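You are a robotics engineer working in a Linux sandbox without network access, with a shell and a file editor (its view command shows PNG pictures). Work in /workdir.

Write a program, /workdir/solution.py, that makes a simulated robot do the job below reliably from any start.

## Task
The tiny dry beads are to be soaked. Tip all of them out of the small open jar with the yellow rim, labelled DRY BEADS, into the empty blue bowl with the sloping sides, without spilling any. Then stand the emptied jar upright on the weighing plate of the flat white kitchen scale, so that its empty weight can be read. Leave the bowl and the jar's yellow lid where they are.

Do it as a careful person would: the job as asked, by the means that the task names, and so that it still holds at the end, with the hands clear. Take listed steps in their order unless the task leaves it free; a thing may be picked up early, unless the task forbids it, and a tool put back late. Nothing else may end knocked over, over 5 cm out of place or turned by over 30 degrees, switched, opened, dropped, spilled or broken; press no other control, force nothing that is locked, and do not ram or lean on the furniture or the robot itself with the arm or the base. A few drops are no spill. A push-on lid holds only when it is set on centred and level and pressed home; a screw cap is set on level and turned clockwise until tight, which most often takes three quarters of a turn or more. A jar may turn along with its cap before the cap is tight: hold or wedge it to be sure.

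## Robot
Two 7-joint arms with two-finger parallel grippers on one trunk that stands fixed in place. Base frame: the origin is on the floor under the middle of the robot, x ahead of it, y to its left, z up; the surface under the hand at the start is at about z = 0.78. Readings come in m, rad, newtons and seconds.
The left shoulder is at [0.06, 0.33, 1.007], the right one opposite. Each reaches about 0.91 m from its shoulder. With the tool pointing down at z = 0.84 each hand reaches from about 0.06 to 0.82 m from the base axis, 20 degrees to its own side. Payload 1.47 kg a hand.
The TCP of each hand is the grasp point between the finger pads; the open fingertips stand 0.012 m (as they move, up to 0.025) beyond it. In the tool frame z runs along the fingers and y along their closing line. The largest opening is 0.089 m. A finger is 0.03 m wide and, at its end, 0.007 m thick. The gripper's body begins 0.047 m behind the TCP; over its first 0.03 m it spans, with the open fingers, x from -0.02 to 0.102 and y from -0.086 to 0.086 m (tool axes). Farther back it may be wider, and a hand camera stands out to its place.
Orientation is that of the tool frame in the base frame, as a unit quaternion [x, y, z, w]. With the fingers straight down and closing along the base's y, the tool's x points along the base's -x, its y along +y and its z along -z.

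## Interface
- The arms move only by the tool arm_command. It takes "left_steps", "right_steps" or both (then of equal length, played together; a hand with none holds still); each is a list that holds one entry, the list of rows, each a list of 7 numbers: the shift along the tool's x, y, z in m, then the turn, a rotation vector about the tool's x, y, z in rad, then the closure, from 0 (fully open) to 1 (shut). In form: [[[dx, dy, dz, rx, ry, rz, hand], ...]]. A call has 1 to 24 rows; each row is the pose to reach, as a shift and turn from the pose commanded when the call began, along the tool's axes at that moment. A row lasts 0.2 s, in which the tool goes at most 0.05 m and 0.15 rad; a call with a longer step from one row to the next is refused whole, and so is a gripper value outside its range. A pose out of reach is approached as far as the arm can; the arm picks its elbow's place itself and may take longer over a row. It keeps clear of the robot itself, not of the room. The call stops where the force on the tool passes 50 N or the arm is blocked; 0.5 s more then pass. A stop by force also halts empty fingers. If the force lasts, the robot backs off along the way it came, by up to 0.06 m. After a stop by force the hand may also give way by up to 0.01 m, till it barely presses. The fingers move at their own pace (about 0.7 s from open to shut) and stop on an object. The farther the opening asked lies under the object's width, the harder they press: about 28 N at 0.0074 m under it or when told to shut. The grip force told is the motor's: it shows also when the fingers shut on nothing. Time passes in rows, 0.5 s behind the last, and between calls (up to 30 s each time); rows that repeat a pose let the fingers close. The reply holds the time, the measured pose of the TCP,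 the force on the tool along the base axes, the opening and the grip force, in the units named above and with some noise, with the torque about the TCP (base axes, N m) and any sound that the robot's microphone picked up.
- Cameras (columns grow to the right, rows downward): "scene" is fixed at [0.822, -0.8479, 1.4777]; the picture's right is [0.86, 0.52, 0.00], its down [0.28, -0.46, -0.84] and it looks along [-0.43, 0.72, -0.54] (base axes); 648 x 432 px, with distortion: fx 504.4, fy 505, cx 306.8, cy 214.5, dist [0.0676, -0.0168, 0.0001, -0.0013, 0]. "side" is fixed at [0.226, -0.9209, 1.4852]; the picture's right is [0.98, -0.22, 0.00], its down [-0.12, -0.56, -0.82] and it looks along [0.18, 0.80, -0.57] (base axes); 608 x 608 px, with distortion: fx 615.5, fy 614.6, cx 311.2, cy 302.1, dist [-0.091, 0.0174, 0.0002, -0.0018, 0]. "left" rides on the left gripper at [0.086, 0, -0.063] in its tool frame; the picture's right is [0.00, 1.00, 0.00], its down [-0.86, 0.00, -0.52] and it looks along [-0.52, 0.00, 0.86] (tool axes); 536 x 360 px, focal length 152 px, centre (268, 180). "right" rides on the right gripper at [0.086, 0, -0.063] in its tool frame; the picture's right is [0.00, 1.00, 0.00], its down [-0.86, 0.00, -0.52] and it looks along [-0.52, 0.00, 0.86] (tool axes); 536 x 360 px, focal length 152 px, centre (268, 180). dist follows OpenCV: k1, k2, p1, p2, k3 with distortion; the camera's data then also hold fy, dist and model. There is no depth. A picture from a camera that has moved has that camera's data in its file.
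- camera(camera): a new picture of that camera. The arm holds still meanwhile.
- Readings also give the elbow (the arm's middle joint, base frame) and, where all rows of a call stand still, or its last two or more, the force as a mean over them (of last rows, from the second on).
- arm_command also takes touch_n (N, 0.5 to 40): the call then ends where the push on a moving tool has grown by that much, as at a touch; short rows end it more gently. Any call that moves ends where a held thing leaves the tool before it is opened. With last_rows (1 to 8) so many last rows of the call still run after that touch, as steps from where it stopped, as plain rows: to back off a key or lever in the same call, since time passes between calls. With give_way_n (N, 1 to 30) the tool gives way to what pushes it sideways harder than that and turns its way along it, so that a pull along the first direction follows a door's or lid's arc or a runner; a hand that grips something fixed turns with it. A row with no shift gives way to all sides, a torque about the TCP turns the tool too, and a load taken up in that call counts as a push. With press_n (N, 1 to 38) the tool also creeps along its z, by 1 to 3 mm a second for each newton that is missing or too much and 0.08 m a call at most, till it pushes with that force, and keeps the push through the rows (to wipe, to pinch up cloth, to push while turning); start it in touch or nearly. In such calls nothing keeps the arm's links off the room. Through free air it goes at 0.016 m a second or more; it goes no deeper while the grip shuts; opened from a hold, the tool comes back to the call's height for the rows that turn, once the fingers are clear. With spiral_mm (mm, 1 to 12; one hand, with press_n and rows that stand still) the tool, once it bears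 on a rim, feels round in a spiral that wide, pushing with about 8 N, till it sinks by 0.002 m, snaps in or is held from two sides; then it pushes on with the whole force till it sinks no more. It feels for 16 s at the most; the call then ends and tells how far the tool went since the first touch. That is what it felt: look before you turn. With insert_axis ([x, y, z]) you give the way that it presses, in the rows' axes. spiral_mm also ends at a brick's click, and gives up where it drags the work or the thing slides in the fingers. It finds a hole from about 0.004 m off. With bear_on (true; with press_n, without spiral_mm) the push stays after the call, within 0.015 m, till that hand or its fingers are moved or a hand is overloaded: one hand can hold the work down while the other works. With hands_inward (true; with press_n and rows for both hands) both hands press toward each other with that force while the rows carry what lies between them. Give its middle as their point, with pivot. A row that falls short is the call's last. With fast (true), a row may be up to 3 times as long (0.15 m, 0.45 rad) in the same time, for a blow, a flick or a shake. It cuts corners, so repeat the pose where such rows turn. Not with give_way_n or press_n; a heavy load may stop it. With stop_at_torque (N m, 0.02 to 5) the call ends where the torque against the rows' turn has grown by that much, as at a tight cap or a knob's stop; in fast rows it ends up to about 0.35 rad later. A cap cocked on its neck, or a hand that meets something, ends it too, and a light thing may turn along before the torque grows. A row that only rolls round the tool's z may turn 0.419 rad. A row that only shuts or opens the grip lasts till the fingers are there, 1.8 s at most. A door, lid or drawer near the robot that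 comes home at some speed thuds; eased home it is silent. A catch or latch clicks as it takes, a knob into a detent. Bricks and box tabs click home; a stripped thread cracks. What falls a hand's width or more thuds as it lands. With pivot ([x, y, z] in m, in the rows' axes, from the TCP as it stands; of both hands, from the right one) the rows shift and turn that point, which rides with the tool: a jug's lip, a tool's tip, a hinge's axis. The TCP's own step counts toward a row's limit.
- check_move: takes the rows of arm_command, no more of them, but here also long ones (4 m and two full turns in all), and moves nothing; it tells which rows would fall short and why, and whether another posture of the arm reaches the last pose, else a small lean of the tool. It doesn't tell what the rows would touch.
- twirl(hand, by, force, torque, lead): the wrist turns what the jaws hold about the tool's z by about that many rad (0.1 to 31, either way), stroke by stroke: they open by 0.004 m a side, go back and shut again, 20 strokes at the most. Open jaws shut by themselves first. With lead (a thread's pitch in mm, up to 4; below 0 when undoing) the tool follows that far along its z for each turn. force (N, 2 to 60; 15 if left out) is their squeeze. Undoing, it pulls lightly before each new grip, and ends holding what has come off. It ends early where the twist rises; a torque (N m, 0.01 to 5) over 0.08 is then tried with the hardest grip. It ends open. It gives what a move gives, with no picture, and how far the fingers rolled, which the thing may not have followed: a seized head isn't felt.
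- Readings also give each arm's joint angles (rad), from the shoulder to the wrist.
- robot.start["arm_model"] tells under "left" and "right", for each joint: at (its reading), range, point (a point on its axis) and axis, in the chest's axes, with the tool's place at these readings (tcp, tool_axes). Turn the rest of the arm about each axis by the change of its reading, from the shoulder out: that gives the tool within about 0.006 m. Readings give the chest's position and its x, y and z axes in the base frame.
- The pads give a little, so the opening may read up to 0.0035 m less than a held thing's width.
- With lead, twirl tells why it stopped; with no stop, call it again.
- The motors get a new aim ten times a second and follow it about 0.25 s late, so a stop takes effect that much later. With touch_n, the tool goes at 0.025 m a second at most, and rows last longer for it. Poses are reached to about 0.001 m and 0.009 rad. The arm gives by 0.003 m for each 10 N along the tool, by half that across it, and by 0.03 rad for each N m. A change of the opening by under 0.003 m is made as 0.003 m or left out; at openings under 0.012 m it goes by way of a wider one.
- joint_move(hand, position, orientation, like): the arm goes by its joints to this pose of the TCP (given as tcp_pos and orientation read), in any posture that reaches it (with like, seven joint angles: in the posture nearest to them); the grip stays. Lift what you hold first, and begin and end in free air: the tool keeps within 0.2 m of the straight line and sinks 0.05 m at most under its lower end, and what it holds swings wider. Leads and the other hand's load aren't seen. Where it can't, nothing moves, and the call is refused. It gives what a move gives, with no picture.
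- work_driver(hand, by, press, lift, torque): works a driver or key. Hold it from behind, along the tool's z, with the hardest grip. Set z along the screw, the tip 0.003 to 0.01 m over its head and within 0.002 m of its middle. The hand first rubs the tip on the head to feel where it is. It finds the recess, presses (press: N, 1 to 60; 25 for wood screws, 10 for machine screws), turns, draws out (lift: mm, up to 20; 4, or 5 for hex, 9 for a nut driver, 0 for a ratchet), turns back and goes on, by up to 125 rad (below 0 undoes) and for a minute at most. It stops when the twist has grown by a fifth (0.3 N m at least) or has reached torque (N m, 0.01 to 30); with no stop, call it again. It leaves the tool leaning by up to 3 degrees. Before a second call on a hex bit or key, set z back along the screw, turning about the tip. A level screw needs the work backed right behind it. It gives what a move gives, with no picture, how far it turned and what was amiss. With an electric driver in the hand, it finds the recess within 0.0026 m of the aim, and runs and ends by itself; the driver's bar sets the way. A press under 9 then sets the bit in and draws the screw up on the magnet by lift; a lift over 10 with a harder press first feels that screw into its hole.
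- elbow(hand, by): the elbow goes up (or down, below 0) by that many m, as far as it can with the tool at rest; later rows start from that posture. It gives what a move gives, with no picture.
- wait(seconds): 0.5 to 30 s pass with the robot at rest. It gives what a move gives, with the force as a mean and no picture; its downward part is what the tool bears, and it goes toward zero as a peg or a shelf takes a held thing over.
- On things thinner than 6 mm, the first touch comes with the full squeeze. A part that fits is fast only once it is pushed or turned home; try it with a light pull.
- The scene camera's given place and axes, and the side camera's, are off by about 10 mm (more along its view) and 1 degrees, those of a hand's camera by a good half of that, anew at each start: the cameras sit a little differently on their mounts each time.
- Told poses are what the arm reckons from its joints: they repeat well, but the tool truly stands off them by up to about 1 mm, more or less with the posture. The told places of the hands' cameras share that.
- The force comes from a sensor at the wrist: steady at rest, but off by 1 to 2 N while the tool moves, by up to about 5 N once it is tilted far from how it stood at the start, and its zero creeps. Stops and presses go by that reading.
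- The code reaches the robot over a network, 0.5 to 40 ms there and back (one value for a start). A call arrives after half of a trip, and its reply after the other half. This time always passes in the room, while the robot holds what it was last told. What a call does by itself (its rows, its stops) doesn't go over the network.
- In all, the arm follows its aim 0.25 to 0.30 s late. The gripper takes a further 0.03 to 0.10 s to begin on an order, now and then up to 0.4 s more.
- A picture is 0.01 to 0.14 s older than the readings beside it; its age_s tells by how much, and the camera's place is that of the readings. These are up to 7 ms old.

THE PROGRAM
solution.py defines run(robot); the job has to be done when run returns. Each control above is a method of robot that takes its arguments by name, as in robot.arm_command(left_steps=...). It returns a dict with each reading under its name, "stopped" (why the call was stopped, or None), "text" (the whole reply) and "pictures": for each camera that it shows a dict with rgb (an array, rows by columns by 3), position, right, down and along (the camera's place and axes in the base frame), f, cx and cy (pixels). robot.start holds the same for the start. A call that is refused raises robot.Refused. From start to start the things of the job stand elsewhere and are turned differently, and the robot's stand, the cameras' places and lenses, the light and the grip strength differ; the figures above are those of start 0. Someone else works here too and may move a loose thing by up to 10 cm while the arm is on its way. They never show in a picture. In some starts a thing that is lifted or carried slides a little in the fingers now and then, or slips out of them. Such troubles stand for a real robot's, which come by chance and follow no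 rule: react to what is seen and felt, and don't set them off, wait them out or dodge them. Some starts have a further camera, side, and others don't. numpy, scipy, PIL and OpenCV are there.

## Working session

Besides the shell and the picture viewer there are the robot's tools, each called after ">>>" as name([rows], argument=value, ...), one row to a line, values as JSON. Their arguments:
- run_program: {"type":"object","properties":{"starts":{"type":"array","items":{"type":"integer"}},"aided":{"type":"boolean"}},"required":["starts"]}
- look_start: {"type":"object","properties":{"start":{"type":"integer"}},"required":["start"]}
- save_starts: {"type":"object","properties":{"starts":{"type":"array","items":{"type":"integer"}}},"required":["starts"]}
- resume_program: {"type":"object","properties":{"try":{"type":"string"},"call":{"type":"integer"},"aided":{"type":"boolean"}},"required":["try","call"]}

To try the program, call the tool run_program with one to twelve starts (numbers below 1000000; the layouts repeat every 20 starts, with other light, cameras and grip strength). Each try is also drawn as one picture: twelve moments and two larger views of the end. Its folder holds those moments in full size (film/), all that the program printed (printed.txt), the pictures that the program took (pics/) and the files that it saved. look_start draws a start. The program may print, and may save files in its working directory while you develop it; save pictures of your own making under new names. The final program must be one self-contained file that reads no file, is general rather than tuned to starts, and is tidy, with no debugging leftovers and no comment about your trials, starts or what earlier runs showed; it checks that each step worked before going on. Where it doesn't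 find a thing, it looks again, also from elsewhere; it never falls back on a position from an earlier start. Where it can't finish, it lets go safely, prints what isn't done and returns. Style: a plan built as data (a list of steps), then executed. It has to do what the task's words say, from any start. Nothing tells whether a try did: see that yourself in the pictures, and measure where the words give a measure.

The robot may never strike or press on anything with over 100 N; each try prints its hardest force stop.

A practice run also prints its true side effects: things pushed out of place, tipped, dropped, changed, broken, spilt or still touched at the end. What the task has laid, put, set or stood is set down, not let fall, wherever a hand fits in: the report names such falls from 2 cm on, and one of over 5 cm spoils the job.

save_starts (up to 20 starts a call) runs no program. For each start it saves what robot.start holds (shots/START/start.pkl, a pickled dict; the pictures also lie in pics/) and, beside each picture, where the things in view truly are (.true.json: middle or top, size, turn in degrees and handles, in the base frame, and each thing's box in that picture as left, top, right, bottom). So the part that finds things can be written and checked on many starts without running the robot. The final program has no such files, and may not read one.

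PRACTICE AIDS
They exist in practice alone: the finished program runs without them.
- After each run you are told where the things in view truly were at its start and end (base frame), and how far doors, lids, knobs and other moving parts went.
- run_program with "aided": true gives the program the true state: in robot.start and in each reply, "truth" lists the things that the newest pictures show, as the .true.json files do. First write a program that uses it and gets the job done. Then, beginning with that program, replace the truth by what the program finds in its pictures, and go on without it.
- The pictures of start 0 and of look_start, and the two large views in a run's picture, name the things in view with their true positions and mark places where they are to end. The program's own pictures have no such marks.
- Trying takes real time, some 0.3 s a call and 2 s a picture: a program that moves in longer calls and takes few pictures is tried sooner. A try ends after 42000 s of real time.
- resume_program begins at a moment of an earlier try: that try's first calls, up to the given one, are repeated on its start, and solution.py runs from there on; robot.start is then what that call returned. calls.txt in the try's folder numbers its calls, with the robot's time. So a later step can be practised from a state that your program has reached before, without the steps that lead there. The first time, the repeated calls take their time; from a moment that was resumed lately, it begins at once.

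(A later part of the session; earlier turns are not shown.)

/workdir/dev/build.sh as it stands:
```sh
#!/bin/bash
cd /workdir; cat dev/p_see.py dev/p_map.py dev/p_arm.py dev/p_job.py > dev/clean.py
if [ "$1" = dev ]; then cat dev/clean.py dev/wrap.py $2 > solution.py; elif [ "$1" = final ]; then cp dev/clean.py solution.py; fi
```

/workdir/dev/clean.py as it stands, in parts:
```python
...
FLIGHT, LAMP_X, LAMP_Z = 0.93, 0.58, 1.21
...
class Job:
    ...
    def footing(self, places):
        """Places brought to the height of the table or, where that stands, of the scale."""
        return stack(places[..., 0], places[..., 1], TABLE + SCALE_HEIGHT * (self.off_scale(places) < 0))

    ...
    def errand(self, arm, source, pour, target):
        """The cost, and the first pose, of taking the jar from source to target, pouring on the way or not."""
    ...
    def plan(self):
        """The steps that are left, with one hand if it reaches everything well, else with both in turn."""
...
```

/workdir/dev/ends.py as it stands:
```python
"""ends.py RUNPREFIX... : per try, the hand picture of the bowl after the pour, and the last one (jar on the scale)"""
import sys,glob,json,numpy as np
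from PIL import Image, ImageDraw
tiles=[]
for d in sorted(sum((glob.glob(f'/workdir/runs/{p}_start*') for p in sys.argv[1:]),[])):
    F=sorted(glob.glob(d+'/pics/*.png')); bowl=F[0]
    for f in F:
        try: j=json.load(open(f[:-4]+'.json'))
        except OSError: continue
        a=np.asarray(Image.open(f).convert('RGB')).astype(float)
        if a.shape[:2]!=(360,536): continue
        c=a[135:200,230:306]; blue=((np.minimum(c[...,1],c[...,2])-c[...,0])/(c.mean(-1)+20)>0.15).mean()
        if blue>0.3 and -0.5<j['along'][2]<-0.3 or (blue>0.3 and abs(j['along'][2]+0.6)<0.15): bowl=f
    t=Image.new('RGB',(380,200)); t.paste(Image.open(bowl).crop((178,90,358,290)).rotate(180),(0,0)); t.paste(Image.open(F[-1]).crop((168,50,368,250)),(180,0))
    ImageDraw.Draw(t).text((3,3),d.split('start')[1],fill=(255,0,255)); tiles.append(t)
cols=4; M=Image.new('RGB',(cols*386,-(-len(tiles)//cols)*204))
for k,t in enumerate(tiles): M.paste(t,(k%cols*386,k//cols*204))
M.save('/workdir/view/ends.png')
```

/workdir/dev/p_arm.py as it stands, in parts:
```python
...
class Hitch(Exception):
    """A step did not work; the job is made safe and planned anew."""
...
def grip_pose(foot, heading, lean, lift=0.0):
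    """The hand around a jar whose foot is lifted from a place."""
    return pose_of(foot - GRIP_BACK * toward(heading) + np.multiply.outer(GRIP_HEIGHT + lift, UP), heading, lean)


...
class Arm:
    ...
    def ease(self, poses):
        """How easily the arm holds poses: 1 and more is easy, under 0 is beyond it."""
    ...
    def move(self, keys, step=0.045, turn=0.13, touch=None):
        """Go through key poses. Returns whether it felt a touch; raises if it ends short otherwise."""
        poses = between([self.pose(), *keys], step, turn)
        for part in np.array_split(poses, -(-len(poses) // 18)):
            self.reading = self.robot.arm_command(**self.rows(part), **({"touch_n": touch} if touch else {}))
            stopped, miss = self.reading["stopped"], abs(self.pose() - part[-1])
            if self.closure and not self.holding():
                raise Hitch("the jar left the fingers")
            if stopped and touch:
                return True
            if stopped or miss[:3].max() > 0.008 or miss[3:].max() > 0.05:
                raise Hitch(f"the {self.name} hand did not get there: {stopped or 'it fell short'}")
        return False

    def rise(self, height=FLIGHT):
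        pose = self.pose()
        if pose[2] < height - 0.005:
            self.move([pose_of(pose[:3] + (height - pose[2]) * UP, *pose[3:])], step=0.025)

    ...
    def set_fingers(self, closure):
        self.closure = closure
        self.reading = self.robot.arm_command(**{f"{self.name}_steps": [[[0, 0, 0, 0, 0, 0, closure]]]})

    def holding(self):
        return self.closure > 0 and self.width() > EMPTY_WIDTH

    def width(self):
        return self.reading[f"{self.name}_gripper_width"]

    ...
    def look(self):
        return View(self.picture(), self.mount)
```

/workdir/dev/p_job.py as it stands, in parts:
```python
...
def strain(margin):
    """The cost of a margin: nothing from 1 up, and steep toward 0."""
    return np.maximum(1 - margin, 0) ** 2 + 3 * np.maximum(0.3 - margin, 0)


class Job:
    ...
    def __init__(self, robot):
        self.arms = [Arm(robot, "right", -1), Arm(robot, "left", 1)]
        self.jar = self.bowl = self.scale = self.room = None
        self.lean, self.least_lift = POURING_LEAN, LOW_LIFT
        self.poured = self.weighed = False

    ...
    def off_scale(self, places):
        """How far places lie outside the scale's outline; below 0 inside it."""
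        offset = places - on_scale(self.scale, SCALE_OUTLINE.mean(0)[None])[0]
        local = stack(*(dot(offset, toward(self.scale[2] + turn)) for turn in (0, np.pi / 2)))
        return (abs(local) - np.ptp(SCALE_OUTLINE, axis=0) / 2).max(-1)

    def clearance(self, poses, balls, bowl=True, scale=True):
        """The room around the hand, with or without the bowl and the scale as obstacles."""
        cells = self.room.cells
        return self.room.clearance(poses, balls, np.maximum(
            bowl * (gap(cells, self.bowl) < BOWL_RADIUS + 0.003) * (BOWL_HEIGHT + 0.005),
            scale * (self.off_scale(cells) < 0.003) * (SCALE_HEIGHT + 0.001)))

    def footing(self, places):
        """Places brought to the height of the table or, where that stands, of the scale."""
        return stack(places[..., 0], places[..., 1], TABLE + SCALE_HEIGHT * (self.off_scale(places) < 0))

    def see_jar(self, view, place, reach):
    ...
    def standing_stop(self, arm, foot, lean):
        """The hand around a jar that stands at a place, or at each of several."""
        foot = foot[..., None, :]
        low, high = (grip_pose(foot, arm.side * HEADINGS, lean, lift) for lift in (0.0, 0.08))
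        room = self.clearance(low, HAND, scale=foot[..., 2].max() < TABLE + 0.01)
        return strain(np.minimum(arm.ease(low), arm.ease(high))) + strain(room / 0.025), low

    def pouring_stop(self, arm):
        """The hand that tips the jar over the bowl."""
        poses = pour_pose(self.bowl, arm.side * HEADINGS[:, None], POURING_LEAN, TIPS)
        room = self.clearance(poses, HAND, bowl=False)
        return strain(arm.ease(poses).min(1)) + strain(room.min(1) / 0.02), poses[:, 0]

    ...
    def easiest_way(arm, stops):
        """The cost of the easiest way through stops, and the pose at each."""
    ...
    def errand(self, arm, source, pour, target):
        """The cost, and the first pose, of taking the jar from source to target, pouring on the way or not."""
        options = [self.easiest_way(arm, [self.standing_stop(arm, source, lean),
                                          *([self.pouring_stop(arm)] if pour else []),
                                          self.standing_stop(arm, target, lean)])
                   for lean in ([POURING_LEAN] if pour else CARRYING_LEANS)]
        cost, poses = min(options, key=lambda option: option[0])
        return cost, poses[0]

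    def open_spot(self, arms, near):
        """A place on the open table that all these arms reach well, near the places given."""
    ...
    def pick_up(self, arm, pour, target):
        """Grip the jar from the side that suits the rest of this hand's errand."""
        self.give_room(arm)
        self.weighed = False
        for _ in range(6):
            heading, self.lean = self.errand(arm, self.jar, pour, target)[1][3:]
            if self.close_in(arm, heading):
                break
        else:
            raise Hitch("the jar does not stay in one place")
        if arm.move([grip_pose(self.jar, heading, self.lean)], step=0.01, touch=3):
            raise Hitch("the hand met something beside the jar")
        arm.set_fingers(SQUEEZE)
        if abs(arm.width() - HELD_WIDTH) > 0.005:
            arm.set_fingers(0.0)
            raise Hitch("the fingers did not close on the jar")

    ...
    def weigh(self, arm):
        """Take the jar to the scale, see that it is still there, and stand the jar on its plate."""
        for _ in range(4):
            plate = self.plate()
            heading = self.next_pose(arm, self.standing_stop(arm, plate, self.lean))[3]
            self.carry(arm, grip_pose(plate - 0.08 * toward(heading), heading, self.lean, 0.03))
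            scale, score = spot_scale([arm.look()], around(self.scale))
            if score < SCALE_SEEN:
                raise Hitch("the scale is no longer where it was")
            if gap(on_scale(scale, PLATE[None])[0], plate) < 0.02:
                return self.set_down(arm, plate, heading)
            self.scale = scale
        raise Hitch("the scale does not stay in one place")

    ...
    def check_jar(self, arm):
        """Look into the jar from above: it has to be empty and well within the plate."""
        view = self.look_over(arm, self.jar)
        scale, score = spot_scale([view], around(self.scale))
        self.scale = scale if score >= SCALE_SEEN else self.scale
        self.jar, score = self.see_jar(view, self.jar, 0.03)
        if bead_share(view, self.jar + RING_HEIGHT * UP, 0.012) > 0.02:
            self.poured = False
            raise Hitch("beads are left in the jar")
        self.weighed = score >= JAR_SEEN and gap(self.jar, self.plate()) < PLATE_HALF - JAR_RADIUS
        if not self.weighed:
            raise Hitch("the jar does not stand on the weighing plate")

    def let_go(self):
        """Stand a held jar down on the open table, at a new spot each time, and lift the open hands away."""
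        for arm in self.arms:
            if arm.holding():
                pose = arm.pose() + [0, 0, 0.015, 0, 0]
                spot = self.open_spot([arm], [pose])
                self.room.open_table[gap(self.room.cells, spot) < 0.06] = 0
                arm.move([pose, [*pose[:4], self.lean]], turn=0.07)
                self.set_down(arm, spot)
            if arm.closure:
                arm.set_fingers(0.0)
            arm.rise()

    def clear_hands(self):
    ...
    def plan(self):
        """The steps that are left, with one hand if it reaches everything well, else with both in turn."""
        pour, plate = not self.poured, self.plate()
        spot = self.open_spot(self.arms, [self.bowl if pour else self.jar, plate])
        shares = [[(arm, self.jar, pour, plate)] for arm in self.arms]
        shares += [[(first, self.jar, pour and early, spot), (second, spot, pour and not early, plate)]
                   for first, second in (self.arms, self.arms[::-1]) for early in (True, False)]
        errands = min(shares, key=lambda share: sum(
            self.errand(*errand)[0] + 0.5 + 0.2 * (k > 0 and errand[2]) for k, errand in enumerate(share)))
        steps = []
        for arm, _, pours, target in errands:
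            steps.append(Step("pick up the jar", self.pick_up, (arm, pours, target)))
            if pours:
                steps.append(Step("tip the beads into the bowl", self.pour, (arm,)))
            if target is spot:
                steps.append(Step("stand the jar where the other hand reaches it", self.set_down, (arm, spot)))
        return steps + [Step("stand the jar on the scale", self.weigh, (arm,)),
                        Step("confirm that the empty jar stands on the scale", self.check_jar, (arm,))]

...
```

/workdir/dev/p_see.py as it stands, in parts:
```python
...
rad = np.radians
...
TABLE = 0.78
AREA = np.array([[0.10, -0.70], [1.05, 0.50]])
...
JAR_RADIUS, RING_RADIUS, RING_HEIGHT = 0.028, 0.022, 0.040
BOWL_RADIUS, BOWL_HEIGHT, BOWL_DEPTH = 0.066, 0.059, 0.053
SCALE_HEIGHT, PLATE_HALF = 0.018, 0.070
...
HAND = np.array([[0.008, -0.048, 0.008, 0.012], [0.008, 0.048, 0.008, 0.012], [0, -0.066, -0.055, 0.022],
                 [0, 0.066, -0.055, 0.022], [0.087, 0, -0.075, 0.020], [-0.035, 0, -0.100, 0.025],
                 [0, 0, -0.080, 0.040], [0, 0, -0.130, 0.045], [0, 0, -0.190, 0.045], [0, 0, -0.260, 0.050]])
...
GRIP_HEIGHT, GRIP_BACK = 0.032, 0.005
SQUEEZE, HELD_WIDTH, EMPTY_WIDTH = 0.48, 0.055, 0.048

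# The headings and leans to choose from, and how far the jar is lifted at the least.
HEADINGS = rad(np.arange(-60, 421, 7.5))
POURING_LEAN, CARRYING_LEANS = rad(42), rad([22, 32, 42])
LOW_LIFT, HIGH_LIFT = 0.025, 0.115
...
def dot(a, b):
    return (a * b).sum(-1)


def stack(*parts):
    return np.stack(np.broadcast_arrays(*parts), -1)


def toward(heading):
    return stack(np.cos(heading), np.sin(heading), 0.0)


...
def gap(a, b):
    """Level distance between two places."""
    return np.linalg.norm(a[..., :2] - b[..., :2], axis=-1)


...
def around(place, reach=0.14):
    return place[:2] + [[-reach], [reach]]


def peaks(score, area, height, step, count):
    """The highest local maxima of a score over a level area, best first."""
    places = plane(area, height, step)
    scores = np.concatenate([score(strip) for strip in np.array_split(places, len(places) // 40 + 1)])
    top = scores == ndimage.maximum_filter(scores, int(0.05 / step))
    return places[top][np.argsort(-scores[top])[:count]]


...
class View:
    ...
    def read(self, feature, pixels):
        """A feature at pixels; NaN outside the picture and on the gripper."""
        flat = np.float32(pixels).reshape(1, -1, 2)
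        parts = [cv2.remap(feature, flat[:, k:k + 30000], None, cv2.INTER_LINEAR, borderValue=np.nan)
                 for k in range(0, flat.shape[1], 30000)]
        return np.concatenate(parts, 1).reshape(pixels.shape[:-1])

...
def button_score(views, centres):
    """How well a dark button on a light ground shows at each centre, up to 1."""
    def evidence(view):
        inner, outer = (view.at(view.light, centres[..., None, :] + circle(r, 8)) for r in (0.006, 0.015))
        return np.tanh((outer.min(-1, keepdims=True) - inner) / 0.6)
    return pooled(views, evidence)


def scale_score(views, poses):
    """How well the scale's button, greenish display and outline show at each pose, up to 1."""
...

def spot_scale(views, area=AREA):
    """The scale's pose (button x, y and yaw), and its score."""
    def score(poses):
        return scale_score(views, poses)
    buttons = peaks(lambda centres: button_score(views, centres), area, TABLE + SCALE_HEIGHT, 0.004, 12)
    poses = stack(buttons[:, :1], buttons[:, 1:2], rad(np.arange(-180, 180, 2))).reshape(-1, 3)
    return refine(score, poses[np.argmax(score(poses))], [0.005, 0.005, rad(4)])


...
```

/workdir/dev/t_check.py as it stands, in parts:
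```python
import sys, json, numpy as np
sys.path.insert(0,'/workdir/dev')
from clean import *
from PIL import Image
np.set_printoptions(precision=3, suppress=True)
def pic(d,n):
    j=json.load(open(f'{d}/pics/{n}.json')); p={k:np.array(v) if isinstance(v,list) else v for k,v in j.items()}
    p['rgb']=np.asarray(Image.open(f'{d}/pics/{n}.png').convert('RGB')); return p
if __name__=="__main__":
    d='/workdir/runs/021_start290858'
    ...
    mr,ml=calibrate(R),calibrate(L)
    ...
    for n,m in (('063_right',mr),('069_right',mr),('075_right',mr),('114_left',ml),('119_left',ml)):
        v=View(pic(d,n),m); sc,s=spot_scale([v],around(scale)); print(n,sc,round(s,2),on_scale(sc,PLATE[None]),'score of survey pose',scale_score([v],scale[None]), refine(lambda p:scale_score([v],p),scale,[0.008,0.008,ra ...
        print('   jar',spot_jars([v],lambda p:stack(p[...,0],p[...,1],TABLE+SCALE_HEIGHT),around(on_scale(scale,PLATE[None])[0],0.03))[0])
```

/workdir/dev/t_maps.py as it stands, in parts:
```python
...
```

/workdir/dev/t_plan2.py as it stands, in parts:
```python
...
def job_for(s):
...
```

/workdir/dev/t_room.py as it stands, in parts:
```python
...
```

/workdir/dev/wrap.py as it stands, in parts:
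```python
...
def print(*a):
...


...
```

View /workdir/view/s.png

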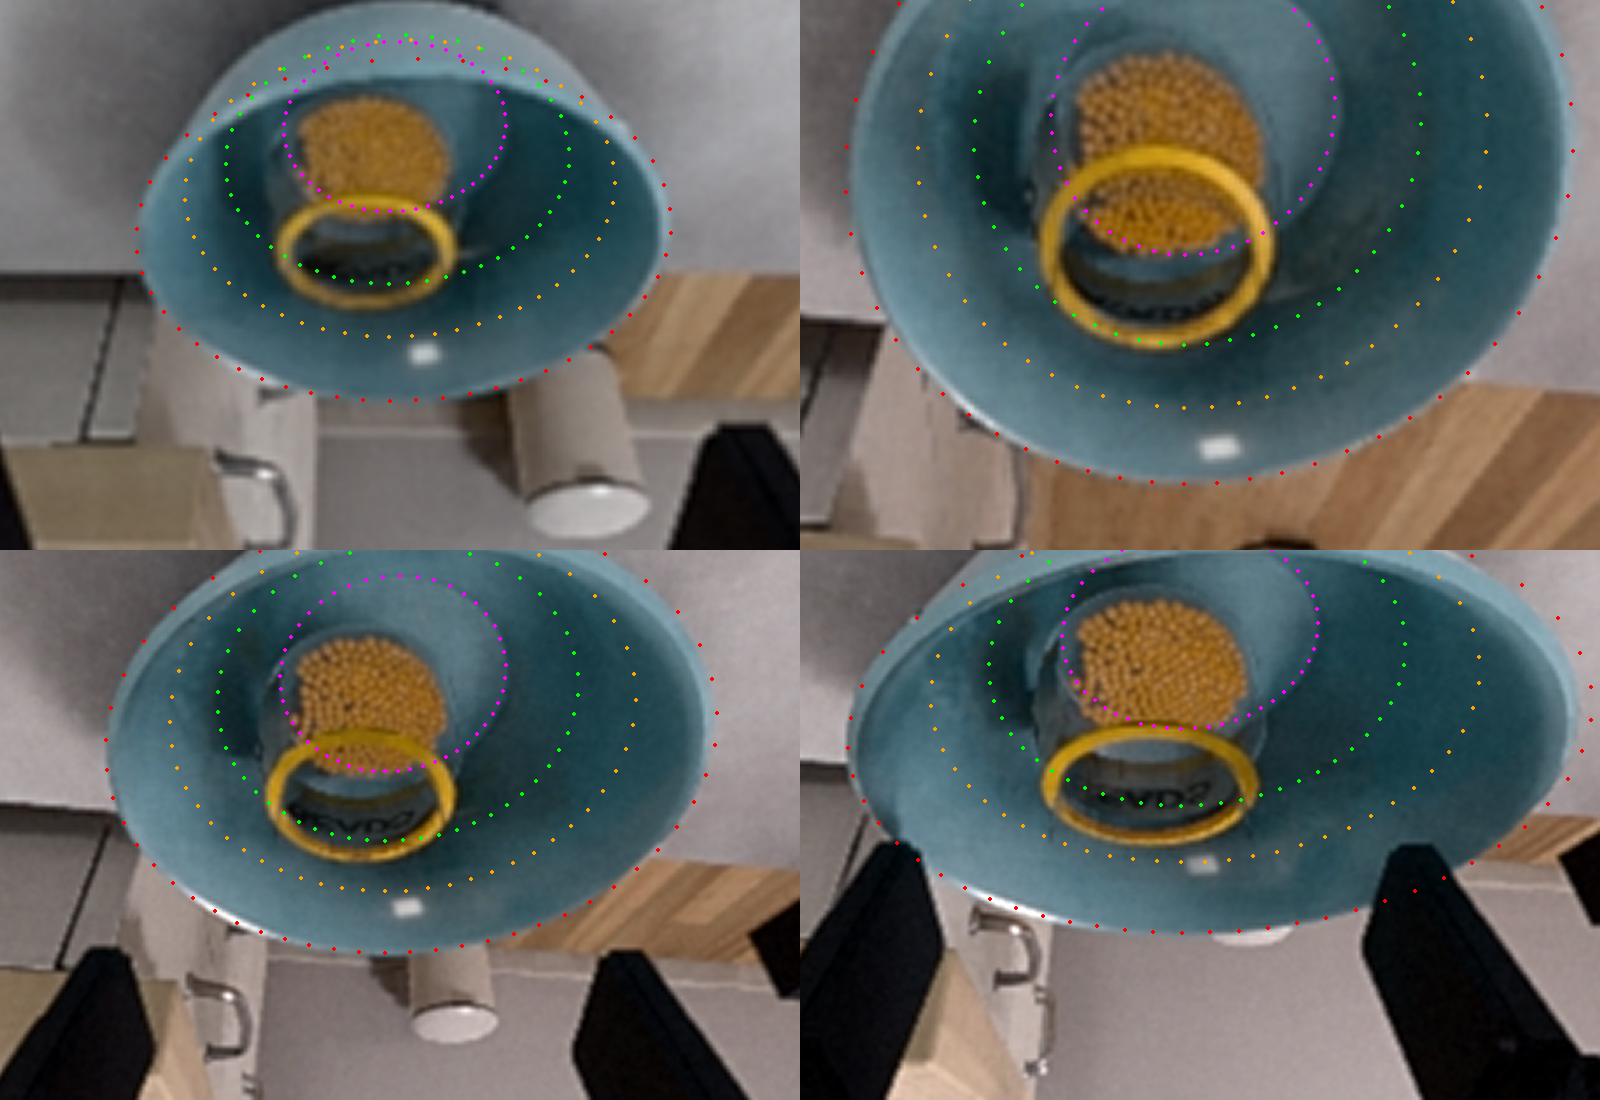

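```bash
cd /workdir && cp -r dev/p_see.py dev/p_see.v1 && cp dev/p_arm.py dev/p_arm.v1 && cp dev/p_job.py dev/p_job.v1 && python3 - <<'EOF'
def sub(path, *pairs):
    s=open(path).read()
    for a,b in pairs:
        assert s.count(a)==1,(a,s.count(a))
        s=s.replace(a,b)
    open(path,'w').write(s)

sub('dev/p_see.py',
('''SQUEEZE, HELD_WIDTH, EMPTY_WIDTH = 0.48, 0.055, 0.048
''','''SQUEEZE, HELD_WIDTH, EMPTY_WIDTH = 0.48, 0.055, 0.048

# A jar that stands in the bowl is taken from above, a little higher up, and with the fingers part closed.
BOWL_LEANS, BOWL_GRIP_RAISE, AJAR = rad([0, 10]), 0.006, 0.24
'''),
('''def spot_scale(views, area=AREA):
    """The scale's pose (button x, y and yaw), and its score."""
    def score(poses):
        return scale_score(views, poses)
    buttons = peaks(lambda centres: button_score(views, centres), area, TABLE + SCALE_HEIGHT, 0.004, 12)
    poses = stack(buttons[:, :1], buttons[:, 1:2], rad(np.arange(-180, 180, 2))).reshape(-1, 3)
''','''def spot_scale(views, former=None):
    """The scale's pose (button x, y and yaw), and its score; sought at and around a former pose, if given."""
    def score(poses):
        return scale_score(views, poses)
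    area = AREA if former is None else around(former)
    buttons = peaks(lambda centres: button_score(views, centres), area, TABLE + SCALE_HEIGHT, 0.004, 12)
    if former is not None:
        buttons = np.r_[buttons, [former]]
    poses = stack(buttons[:, :1], buttons[:, 1:2], rad(np.arange(-180, 180, 2))).reshape(-1, 3)
'''))

sub('dev/p_arm.py',
('if self.closure and not self.holding():','if self.closure == SQUEEZE and not self.holding():'),
('return self.closure > 0 and self.width() > EMPTY_WIDTH','return self.closure == SQUEEZE and self.width() > EMPTY_WIDTH'))

sub('dev/p_job.py',
('''        self.lean, self.least_lift = POURING_LEAN, LOW_LIFT
''','''        self.lean, self.least_lift, self.blocked_grips = POURING_LEAN, LOW_LIFT, []
'''),
('''    def clearance(self, poses, balls, bowl=True, scale=True):
''','''    def in_bowl(self, places):
        return gap(places, self.bowl) < BOWL_RADIUS - JAR_RADIUS

    def clearance(self, poses, balls, bowl=True, scale=True):
'''),
('''        """Places brought to the height of the table or, where that stands, of the scale."""
        return stack(places[..., 0], places[..., 1], TABLE + SCALE_HEIGHT * (self.off_scale(places) < 0))
''','''        """Places brought to the height of the table or, where those stand, of the scale or the bowl's floor."""
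        height = SCALE_HEIGHT * (self.off_scale(places) < 0) + (BOWL_HEIGHT - BOWL_DEPTH) * self.in_bowl(places)
        return stack(places[..., 0], places[..., 1], TABLE + height)
'''),
('''        foot = foot[..., None, :]
        low, high = (grip_pose(foot, arm.side * HEADINGS, lean, lift) for lift in (0.0, 0.08))
        room = self.clearance(low, HAND, scale=foot[..., 2].max() < TABLE + 0.01)
        return strain(np.minimum(arm.ease(low), arm.ease(high))) + strain(room / 0.025), low
''','''        foot, headings, inside = foot[..., None, :], arm.side * HEADINGS, self.in_bowl(foot).all()
        low, high = (grip_pose(foot, headings, lean, lift) for lift in (0.0, 0.08))
        room = self.clearance(low, HAND, bowl=not inside, scale=foot[..., 2].max() < TABLE + 0.01)
        if inside:
            room = np.minimum(room, 0.025 - 2 * abs(dot(foot - self.bowl, toward(headings + np.pi / 2))))
        blocked = sum((gap(low, grip) < 0.02) & (np.cos(headings - grip[3]) > 0.9) for grip in self.blocked_grips)
        return strain(np.minimum(arm.ease(low), arm.ease(high))) + strain(room / 0.025) + blocked, low
'''),
('''        options = [self.easiest_way(arm, [self.standing_stop(arm, source, lean),
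                                          *([self.pouring_stop(arm)] if pour else []),
                                          self.standing_stop(arm, target, lean)])
                   for lean in ([POURING_LEAN] if pour else CARRYING_LEANS)]
''','''        leans = [POURING_LEAN] if pour else BOWL_LEANS if self.in_bowl(source) else CARRYING_LEANS
        options = [self.easiest_way(arm, [self.standing_stop(arm, source, lean),
                                          *([self.pouring_stop(arm)] if pour else []),
                                          self.standing_stop(arm, target, lean)]) for lean in leans]
'''),
('''        if arm.move([grip_pose(self.jar, heading, self.lean)], step=0.01, touch=3):
            raise Hitch("the hand met something beside the jar")
        arm.set_fingers(SQUEEZE)
        if abs(arm.width() - HELD_WIDTH) > 0.005:
            arm.set_fingers(0.0)
''','''        grip, opened = grip_pose(self.jar, heading, self.lean), 0.0
        if self.in_bowl(self.jar):
            grip, opened = grip_pose(self.jar, heading, self.lean, BOWL_GRIP_RAISE), AJAR
            arm.set_fingers(opened)
        if arm.move([grip], step=0.01, touch=3):
            self.blocked_grips.append(grip)
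            raise Hitch("the hand met something beside the jar")
        arm.set_fingers(SQUEEZE)
        if abs(arm.width() - HELD_WIDTH) > 0.005:
            arm.set_fingers(opened)
'''),
('spot_scale([arm.look()], around(self.scale))','spot_scale([arm.look()], self.scale)'),
('spot_scale([view], around(self.scale))','spot_scale([view], self.scale)'),
('''            if arm.closure:
                arm.set_fingers(0.0)
            arm.rise()
''','''            if arm.closure == AJAR:
                arm.rise()
            if arm.closure:
                arm.set_fingers(0.0)
            arm.rise()
'''),
('''        """The steps that are left, with one hand if it reaches everything well, else with both in turn."""
        pour, plate = not self.poured, self.plate()
        spot = self.open_spot(self.arms, [self.bowl if pour else self.jar, plate])
        shares = [[(arm, self.jar, pour, plate)] for arm in self.arms]
        shares += [[(first, self.jar, pour and early, spot), (second, spot, pour and not early, plate)]
                   for first, second in (self.arms, self.arms[::-1]) for early in (True, False)]
''','''        """The steps that are left, with one hand if it reaches everything well, else with both in turn.
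        A jar that has slipped into the bowl is first stood on the table."""
        pour, plate = not self.poured, self.plate()
        spot = self.open_spot(self.arms, [self.bowl if pour else self.jar, plate])
        if self.in_bowl(self.jar):
            shares = [[(first, self.jar, False, spot), (second, spot, pour, plate)]
                      for first in self.arms for second in self.arms]
        else:
            shares = [[(arm, self.jar, pour, plate)] for arm in self.arms]
            shares += [[(first, self.jar, pour and early, spot), (second, spot, pour and not early, plate)]
                       for first, second in (self.arms, self.arms[::-1]) for early in (True, False)]
'''),
('"stand the jar where the other hand reaches it"','"stand the jar on the table for a new grip"'))
EOF
dev/build.sh dev; sed -i 's/spot_scale(\[v\],around(scale))/spot_scale([v],scale)/' dev/t_check.py; python3 dev/t_check.py; cat dev/t_plan2.py; cat dev/digest.py
```

```text
survey [ 0.666  0.021 -0.001] 0.8243039967720969 [[0.769 0.076 0.798]]
063_right [ 0.658  0.023 -0.01 ] 0.81 [[0.761 0.076 0.798]] score of survey pose [0.35] (array([ 0.658,  0.023, -0.01 ]), np.float64(0.8116856416066488))
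   jar (array([0.746, 0.097, 0.798]), np.float64(0.0025664002168923616))
069_right [ 0.772  0.098 -2.435] 0.26 [[ 0.73  -0.01   0.798]] score of survey pose [0.054] (array([0.658, 0.02 , 0.009]), np.float64(0.16354724764823914))
   jar (array([0.768, 0.076, 0.798]), np.float64(0.8737704157829285))
075_right [ 0.664  0.023 -0.006] 0.46 [[0.768 0.077 0.798]] score of survey pose [0.444] (array([ 0.664,  0.023, -0.007]), np.float64(0.46276519695917767))
   jar (array([0.774, 0.076, 0.798]), np.float64(0.7958550453186035))
114_left [ 0.666  0.021 -0.015] 0.28 [[0.769 0.074 0.798]] score of survey pose [0.263] (array([ 0.666,  0.02 , -0.013]), np.float64(0.2777550121148427))
   jar (array([0.769, 0.078, 0.798]), np.float64(0.8911601901054382))
119_left [0.664 0.019 0.   ] 0.83 [[0.767 0.074 0.798]] score of survey pose [0.792] (array([0.664, 0.019, 0.   ]), np.float64(0.8269888162612915))
   jar (array([0.77 , 0.077, 0.798]), np.float64(0.8537672162055969))
import sys,os,time; sys.path.insert(0,'/workdir/dev')
from t_maps import *
import clean
class R: pass
def job_for(s):
    V,T=views(s); L,m=pickle.load(open(f'/tmp/sv{s}.pkl','rb'))
    r=R(); r.start=L[5]['last']; j=Job(r)
    j.bowl=spot_bowl(V[:6])[0]; j.scale=spot_scale(V[:6])[0]; j.room=Room(V)
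    j.jar=np.array(T['dry beads jar']['centre'])*[1,1,0]+TABLE*UP
    off_bowl, off_scale = gap(j.room.cells, j.bowl) - BOWL_RADIUS, j.off_scale(j.room.cells)
    j.room.disregard((off_bowl < 0.035) | (off_scale < 0.03) | (off_bowl + off_scale < 0.11))
    j.room.disregard(gap(j.room.cells, j.jar) < 0.05)
    return j,T
if __name__=='__main__':
  items=[]
  for s in range(int(sys.argv[1]),int(sys.argv[2])):
    j,T=job_for(s); steps=j.plan(); line=f"{s} jar {j.jar[:2]} "; src=j.jar; im=Image.fromarray(draw(j.room,T,str(s))); d=ImageDraw.Draw(im)
    P=lambda x,y:((AREA[1,1]-0.005-y)*300,(AREA[1,0]-0.005-x)*300)
    for st in steps:
        if st.what.startswith('pick'):
            arm,pour,target=st.arguments; cost,p0=j.errand(arm,src,pour,target); lean=p0[4]
            stops=[j.standing_stop(arm,src,lean)]+([j.pouring_stop(arm)] if pour else [])+[j.standing_stop(arm,target,lean)]
            c,poses=j.easiest_way(arm,stops); line+=f"| {arm.name[0]} cost {cost:.2f} hd {[int(np.degrees(p[3])) for p in poses]} lifts"
            for a,b in zip(poses,poses[1:]):
                arm.pose=lambda a=a:a; w=j.low_way(arm,b); line+=f" {w[0,2]-TABLE-GRIP_HEIGHT:.3f}/{(w[:,2].max()-TABLE-GRIP_HEIGHT):.3f}"; del arm.pose
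                d.line([P(*q[:2]) for q in w],fill=(255,0,0) if arm.side<0 else (0,160,0),width=2)
            src=target
    print(line); items.append(('',np.array(im)))
  sheet(items,'/workdir/view/s.png',6,None,0.72)
"""digest.py RUNPREFIX : one line of figures per try, from the dev trace"""
import sys,glob,re,numpy as np
for d in sorted(sum((glob.glob(f'/workdir/runs/{p}_start*') for p in sys.argv[1:]),[])):
    try: T=open(d+'/trace.txt').read().split('\n')
    except OSError: continue
    where=''; sc={}; ease=9; slide=0; first=None; notes=[]; held=None
    for l in T:
        m=re.search(r'PIC \d+ \w+ (\S+)',l)
        if m: where=m[1]; continue
        m=re.match(r'\s+spot_jar.*?scores ([\d.-]+)',l)
        key='end' if 'check' in where else 'near' if 'take_stock' in where else where.split('/')[-1]
        if m: sc.setdefault('jar:'+key,[]).append(float(m[1]))
        m=re.match(r'\s+spot_(bowl|scale) \[.*?\] ([\d.-]+) (?:err \[(.*?)\])?',l)
        if m: sc.setdefault(m[1]+':'+key,[]).append(float(m[2]))
        m=re.match(r'\s+bead_share ([\d.]+)',l)
        if m: sc.setdefault('beads',[]).append(float(m[1]))
        m=re.match(r'\s*(\d+)\s+([\d.]+) (\w) (.*?): \[(.*?)\].*ease ([\d.-]+)(?: rel \[(.*?)\] tilt (\d+))?',l)
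        if m:
            ease=min(ease,float(m[6]))
            if m[7]:
                r=np.array(m[7].split(),float)
                if first is None: first=r; held=float(m[2])
                slide=max(slide,np.linalg.norm(r-first))
            else: first=None
            if 'left the tool' in l: notes.append(f"SLIP#{m[1]} {float(m[2])-held:.0f}s z{float(m[5].split()[2]):.3f} {m[4].strip()}")
            elif 'STOP' in l and 'set_down:' not in l: notes.append(f"STOP#{m[1]} {m[4].strip()}")
            elif ('out of reach' in l or 'would meet' in l) and 'elbow' not in m[4]: notes.append(f"SHORT#{m[1]} {m[4].strip()}")
        if l.startswith('!!'): notes.append(re.sub(r'\s+',' ',l)[3:110])
        if 'check pour' in l and 'every row' not in l: notes.append('CHECK')
        if ' plan [' in l: notes.append('plan '+''.join(re.findall(r"'(?:pick|tip).*?', '(\w)'",l)))
    f=lambda k:f"{min(sc[k]):.2f}" if k in sc else '-'
    print(d.split('/')[-1],f"jar {f('jar:survey')}/{f('jar:near')}/{f('jar:close_in')}/{f('jar:set_down')}/{f('jar:end')} bowl {f('bowl:survey')}/{f('bowl:aim')} scale {f('scale:survey')}/{f('scale:weigh')} beads {sc.get('beads')} ease {ease:.2f} slide {slide:.0f} |",'; '.join(notes))
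```

```bash
cd /workdir && cat > dev/t_inbowl.py <<'EOF'
import sys; sys.path.insert(0,'/workdir/dev')
from t_plan2 import *
rng=np.random.default_rng(0)
for s in range(20):
    try: j,T=job_for(s)
    except Exception as e: print(s,'no data',e); continue
    j.jar=j.footing(j.bowl+0.011*toward(rng.uniform(0,6.28))); t=time.time(); steps=j.plan(); line=f"{s} bowl {j.bowl[:2].round(2)} {time.time()-t:.1f}s"; src=j.jar
    for st in steps:
        if st.what.startswith('pick'):
            arm,pour,target=st.arguments; cost,p0=j.errand(arm,src,pour,target)
            line+=f" | {arm.name[0]} cost {cost:.2f} hd {np.degrees(p0[3]):.0f} lean {np.degrees(p0[4]):.0f} ease {arm.ease(p0):.1f} fly {arm.ease(p0*[1,1,0,1,1]+[0,0,FLIGHT,0,0]):.1f}"
            if j.in_bowl(src): line+=f" aside {1000*abs(dot(src-j.bowl,toward(p0[3]+np.pi/2))):.0f}"
            src=target
    print(line)
EOF
python3 dev/t_inbowl.py
```

```text
0 bowl [0.31 0.05] 1.1s | l cost 0.00 hd 53 lean 0 ease 1.0 fly 1.9 aside 1 | l cost 0.08 hd 60 lean 42 ease 2.2 fly 2.7
1 bowl [0.52 0.14] 1.1s | r cost 0.00 hd -262 lean 10 ease 1.6 fly 1.1 aside 0 | l cost 3.47 hd 240 lean 42 ease 2.0 fly 1.7
2 no data zero-size array to reduction operation maximum which has no identity
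3 bowl [0.36 0.22] 1.1s | r cost 0.00 hd -165 lean 10 ease 1.4 fly 0.8 aside 0 | l cost 0.36 hd 248 lean 42 ease 1.9 fly 1.9
4 bowl [ 0.33 -0.15] 1.1s | r cost 0.00 hd -172 lean 10 ease 1.5 fly 2.3 aside 0 | r cost 0.36 hd -225 lean 42 ease 2.6 fly 1.9
5 bowl [0.4 0.1] 1.2s | l cost 0.00 hd 292 lean 0 ease 1.1 fly 1.1 aside 0 | l cost 0.02 hd 60 lean 42 ease 2.0 fly 1.9
6 bowl [0.41 0.1 ] 1.1s | l cost 0.01 hd 142 lean 10 ease 1.7 fly 2.4 aside 1 | l cost 1.15 hd 53 lean 42 ease 2.0 fly 1.9
7 bowl [0.55 0.11] 1.1s | l cost 0.00 hd 38 lean 10 ease 1.2 fly 1.6 aside 0 | l cost 0.88 hd 248 lean 42 ease 2.2 fly 1.9
8 bowl [0.42 0.19] 1.1s | r cost 0.00 hd -278 lean 10 ease 1.2 fly 1.1 aside 0 | l cost 0.87 hd 68 lean 42 ease 2.6 fly 1.9
9 bowl [0.43 0.03] 1.2s | r cost 0.00 hd -165 lean 0 ease 1.3 fly 2.1 aside 0 | l cost 0.52 hd 22 lean 42 ease 1.2 fly 1.5
10 bowl [0.5  0.12] 1.2s | r cost 0.06 hd -218 lean 10 ease 2.1 fly 0.7 aside 3 | r cost 0.17 hd -218 lean 42 ease 2.7 fly 1.9
11 bowl [0.45 0.  ] 1.1s | l cost 0.00 hd 112 lean 0 ease 1.4 fly 2.1 aside 0 | l cost 0.03 hd 98 lean 42 ease 2.8 fly 1.9
12 bowl [0.59 0.02] 1.2s | r cost 0.00 hd -0 lean 10 ease 1.3 fly 0.7 aside 0 | l cost 0.24 hd 292 lean 42 ease 0.9 fly 1.1
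13 bowl [0.33 0.13] 1.1s | r cost 0.00 hd -232 lean 0 ease 1.4 fly 2.1 aside 0 | r cost 0.20 hd -195 lean 42 ease 1.5 fly 1.0
14 bowl [0.31 0.16] 1.2s | r cost 0.00 hd -165 lean 0 ease 1.6 fly 2.2 aside 1 | r cost 0.39 hd -232 lean 42 ease 2.3 fly 1.9
15 bowl [ 0.42 -0.  ] 1.2s | l cost 0.00 hd 82 lean 0 ease 1.3 fly 2.1 aside 0 | l cost 0.03 hd 90 lean 42 ease 2.9 fly 1.9
16 no data zero-size array to reduction operation maximum which has no identity
17 bowl [ 0.46 -0.1 ] 1.2s | r cost 0.00 hd -120 lean 0 ease 1.2 fly 2.0 aside 1 | l cost 0.32 hd 7 lean 42 ease 0.7 fly 0.9
18 no data list index out of range
19 no data list index out of range
```

>>> resume_program(try="021_start15239", call=38, aided=true)

```text
start 15239: the program ran to its end; ended at 207 s after 72 calls; force stops 0; side effects: none; picture: runs/022_start15239/film.png
truly, at the start (base frame, m): dry beads jar middle [0.402, -0.43, 0.806], turned -142.0 degrees; soaking bowl middle [0.551, 0.177, 0.81], turned 51.0 degrees; kitchen scale pan top [0.818, 0.08, 0.798], turned -90.0 degrees; dry beads jar lid middle [0.48, -0.3, 0.786], turned -90.0 degrees
truly, at the end (base frame, m): dry beads jar middle [0.823, 0.078, 0.824], turned -134.0 degrees; soaking bowl middle [0.551, 0.177, 0.81], turned 51.0 degrees; kitchen scale pan top [0.818, 0.08, 0.798], turned -90.0 degrees; dry beads jar lid middle [0.48, -0.3, 0.786], turned -90.0 degrees
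truly, parts that move: kitchen scale tare button slides from 0 (shut) to 2 (open) mm: -0 at the start, -0 to -0 on the way, -0 at the end; dial turns from 0 (shut) to 355 (open) degrees: 0 at the start, 0 to 0 on the way, 0 at the end; top craft drawer unit drawer slides from 0 (shut) to 365 (open) mm: 0 at the start, 0 to 0 on the way, 0 at the end
[207s] Done: the beads are in the bowl, and the empty jar stands on the scale.
```

```bash
cd /workdir && sed -n '/plan \[/,$p' runs/022_start15239/trace.txt | cut -c1-200 | head -60; cat dev/t_maps.py | head -30; python3 - <<'EOF'
import sys,traceback; sys.path.insert(0,'/workdir/dev')
from t_plan2 import *
for s in (2,18):
    try: job_for(s)
    except Exception: print(traceback.format_exc()[-700:])
EOF
python3 dev/ends.py 022
```

```text
             plan [('pick up the ', 'l'), ('stand the ja', 'l'), ('pick up the ', 'l'), ('tip the bead', 'l'), ('stand the ja', 'l'), ('confirm that', 'l')]
 18  113.0 l  pick_up/close_in/fly: [0.557 0.178 0.93 ] hd 60 ln 10 w 0.0889 ease 0.90  
 19        PIC 7 left pick_up/close_in
             spot_jars [0.56  0.183 0.786] err [-0.083  0.583] scores 0.89 0.11 0.10 0.08
 20  114.9 l  pick_up/close_in: [0.558 0.178 0.898] hd 60 ln 10 w 0.0889 ease 1.37  
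 21        PIC 8 left pick_up/close_in
             spot_jars [0.56  0.183 0.786] err [-0.333  1.25 ] scores 0.93
 22  116.8 l  pick_up/close_in: [0.557 0.179 0.868] hd 60 ln 10 w 0.0889 ease 1.60  
 23        PIC 9 left pick_up/close_in
             spot_jars [0.56  0.183 0.786] err [0.    0.917] scores 0.95
 24  118.0 l  pick_up: [0.557 0.179 0.868] hd 60 ln 10 w 0.068 ease 1.61  
 25  120.3 l  pick_up: [0.557 0.178 0.824] hd 60 ln 10 w 0.068 ease 1.34  
 26  121.5 l  pick_up: [0.557 0.178 0.824] hd 60 ln 10 w 0.0557 ease 1.34 rel [-2.995 -0.519 11.012] tilt 0 
 27  123.3 l  set_down/carry: [0.557 0.178 0.907] hd 60 ln 10 w 0.0557 ease 1.20 rel [-2.578 -0.239 11.651] tilt 0 
 28  126.3 l  set_down/carry: [ 0.577 -0.014  0.836] hd 60 ln 10 w 0.0557 ease 2.05 rel [-3.239 -0.65  11.969] tilt 0 
 29  128.2 l  set_down: [ 0.578 -0.015  0.817] hd 60 ln 10 w 0.0557 ease 1.95 rel [-2.599 -0.148 10.782] tilt 0 STOP stopped in row 7 (left hand): the force on the tool changed by as much as was asked
 30  129.4 l  set_down: [ 0.578 -0.015  0.817] hd 60 ln 10 w 0.0889 ease 1.95  
 31  131.0 l  set_down/rise: [ 0.577 -0.015  0.93 ] hd 60 ln 10 w 0.0889 ease 0.73  
 32        PIC 10 left set_down
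             spot_jars [ 0.579 -0.011  0.78 ] err [-0.667 -0.333] scores 0.73
 33  135.3 l  pick_up/close_in/fly: [0.412 0.1   0.96 ] hd 158 ln 0 w 0.0889 ease 2.18  
 34  139.6 l  pick_up/close_in/fly: [ 0.582 -0.007  0.931] hd 240 ln 42 w 0.0889 ease 1.90  
 35  140.8 l elbow pick_up/close_in/fly: [ 0.582 -0.007  0.931] hd 240 ln 42 w 0.0889 ease 1.90   left hand out of reach, approached as far as the arm can: row 1
 36        PIC 11 left pick_up/close_in
             spot_jars [ 0.581 -0.009  0.78 ] err [1.  1.5] scores 0.88 0.15 0.13 0.10
 37  143.0 l  pick_up/close_in: [ 0.583 -0.006  0.891] hd 240 ln 42 w 0.0889 ease 2.11  
 38        PIC 12 left pick_up/close_in
             spot_jars [ 0.581 -0.009  0.78 ] err [1.5   1.917] scores 0.86
 39  144.8 l  pick_up/close_in: [ 0.584 -0.005  0.862] hd 240 ln 42 w 0.0889 ease 2.12  
 40        PIC 13 left pick_up/close_in
             spot_jars [ 0.582 -0.009  0.78 ] err [1.917 2.333] scores 0.74
 41  147.4 l  pick_up: [ 0.584 -0.005  0.812] hd 240 ln 42 w 0.0889 ease 2.22  
 42  148.6 l  pick_up: [ 0.584 -0.005  0.812] hd 240 ln 42 w 0.0557 ease 2.22 rel [-1.874 -0.238  9.032] tilt 0 
 43  149.6 l  pour/carry: [ 0.584 -0.004  0.837] hd 240 ln 42 w 0.0557 ease 2.22 rel [-1.587  0.259  9.446] tilt 0 
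 44  152.6 l  pour/carry: [0.579 0.187 0.907] hd 203 ln 42 w 0.0557 ease 0.47 rel [-1.511  0.493  9.617] tilt 1 
 45        check pour: every row is in reach
 46  155.0 l  pour/aim: [0.586 0.191 0.902] hd 203 ln 2 w 0.0557 ease 1.21 rel [-1.498  0.242  9.556] tilt 40 
 47        PIC 14 left pour/aim
             spot_bowl [0.553 0.178 0.839] 0.36 err [1.833 0.5  ]
 48  156.6 l  pour/aim: [0.586 0.191 0.898] hd 202 ln -18 w 0.0557 ease 1.10 rel [-1.167  0.177  8.56 ] tilt 60 
 49        PIC 15 left pour/aim
             spot_bowl [0.553 0.179 0.839] 0.48 err [2. 2.]
 50  160.0 l  pour: [0.574 0.185 0.899] hd 202 ln -58 w 0.0552 ease 1.26 rel [-2.905  0.053  9.928] tilt 100 
 51  164.2 l  pour: [0.565 0.181 0.901] hd 202 ln -79 w 0.0552 ease 0.80 rel [-2.335  0.14  10.68 ] tilt 120 
 52  168.2 l  pour: [0.556 0.179 0.911] hd 203 ln -98 w 0.0552 ease 0.33 rel [-2.926 -0.017  9.997] tilt 140 
 53  170.2 l wait pour: [0.556 0.179 0.912] hd 203 ln -98 w 0.0552 ease 0.33 rel [-2.615  0.044 10.449] tilt 140 
 54  173.0 l  pour: [0.582 0.188 0.894] hd 202 ln -35 w 0.0552 ease 0.68 rel [-2.565  0.915 10.534] tilt 77 
 55  175.6 l  pour: [0.583 0.19  0.898] hd 203 ln 22 w 0.0552 ease 1.65 rel [-2.729  0.157 10.173] tilt 20 
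 56        PIC 16 left pour
             bead_share 0.332
 57  177.0 l  pour: [0.579 0.187 0.894] hd 202 ln 42 w 0.0552 ease 0.56 rel [-1.957  0.161 10.086] tilt 0 
 58  177.8 l  weigh/carry: [0.579 0.188 0.908] hd 202 ln 42 w 0.0552 ease 0.48 rel [-2.845  0.482 10.073] tilt 0 
 59  180.9 l  weigh/carry: [0.634 0.151 0.907] hd 263 ln 42 w 0.0548 ease 2.38 rel [-3.362  0.523 10.513] tilt 0 
 60  183.7 l  weigh/carry: [0.768 0.148 0.897] hd 307 ln 42 w 0.0548 ease 1.03 rel [-3.265  0.263 10.731] tilt 1 
 61        PIC 17 left weigh
             spot_scale [0.714 0.027 0.02 ] 0.65 err [-2.266  4.461]
 62  185.6 l  weigh/set_down/carry: [0.816 0.086 0.858] hd 308 ln 42 w 0.0548 ease 0.99 rel [-3.896  0.233 11.062] tilt 1 
 63  188.0 l  weigh/set_down: [0.817 0.086 0.83 ] hd 308 ln 42 w 0.0548 ease 0.92 rel [-4.141  0.16  10.898] tilt 0 STOP stopped in row 9 (left hand): the force on the tool changed by as much as was a
 64  189.2 l  weigh/set_down: [0.816 0.086 0.83 ] hd 308 ln 42 w 0.0889 ease 0.92  
 65  190.7 l  weigh/set_down/rise: [0.816 0.086 0.93 ] hd 308 ln 42 w 0.0889 ease 1.08  
import sys,os; sys.path.insert(0,'/workdir/dev')
from t_room import *
def views(s):
    f=f'/tmp/sv{s}.pkl'
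    if not os.path.exists(f):
        L,m=load(s); pickle.dump((L[:7],m),open(f,'wb'))
    L,m=pickle.load(open(f,'rb')); return [View(e['pic'],m[e['cam']]) for e in L[:6]],L[5]['truth']
if __name__=='__main__':
    items=[]; out=[]
    for s in range(int(sys.argv[1]),int(sys.argv[2])):
        V,T=views(s); r=Room(V); c=r.cells; pan=np.array(T['kitchen scale pan']['top'])
        cab=(c[...,1]>pan[1]+0.165)&(c[...,1]<pan[1]+0.3)&(c[...,0]>0.6)&(c[...,0]<0.92)
        wb=gap(c,pan+[-0.078,-0.33,0])<0.05; jug=gap(c,pan+[0.15,-0.16,0])<0.035
        out.append(f"{s}: {np.mean(r.height[cab]<0.075):.2f} {np.mean(r.height[wb]<0.035):.2f} {np.mean(r.height[jug]<0.08):.2f} {np.mean(r.height[c[...,0]<0.9]>0):.2f}")
        items.append(('',draw(r,T,str(s))))
    print('cab/whitebowl/jug holes, filled share'); [print(' | '.join(out[k:k+5])) for k in range(0,len(out),5)]
    sheet(items,'/workdir/view/s.png',6,None,0.72)
~~~~~~^^^^^^^^^^^^^^^^^^^^^^^^^^^^^^^^^^^^^^^^^
    return _wrapreduction(a, np.maximum, 'max', axis, None, out,
                          keepdims=keepdims, initial=initial, where=where)
    return ufunc.reduce(obj, axis, dtype, out, **passkwargs)
           ~~~~~~~~~~~~^^^^^^^^^^^^^^^^^^^^^^^^^^^^^^^^^^^^^
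ValueError: zero-size array to reduction operation maximum which has no identity

Traceback (most recent call last):
  File "<stdin>", line 4, in <module>
  File "/workdir/dev/t_plan2.py", line 6, in job_for
    V,T=views(s); L,m=pickle.load(open(f'/tmp/sv{s}.pkl','rb'))
        ~~~~~^^^
  File "/workdir/dev/t_maps.py", line 6, in views
    L,m=load(s); pickle.dump((L[:7],m),open(f,'wb'))
        ~~~~^^^
  File "/workdir/dev/t_survey.py", line 7, in load
    L=pickle.load(open(sorted(glob.glob(f'/workdir/runs/*_start{s}/log.pkl'))[-1],'rb'))
                       ~~~~~~~~~~~~~~~~~~~~~~~~~~~~~~~~~~~~~~~~~~~~~~~~~~~~~~^^^^
IndexError: list index out of range
```

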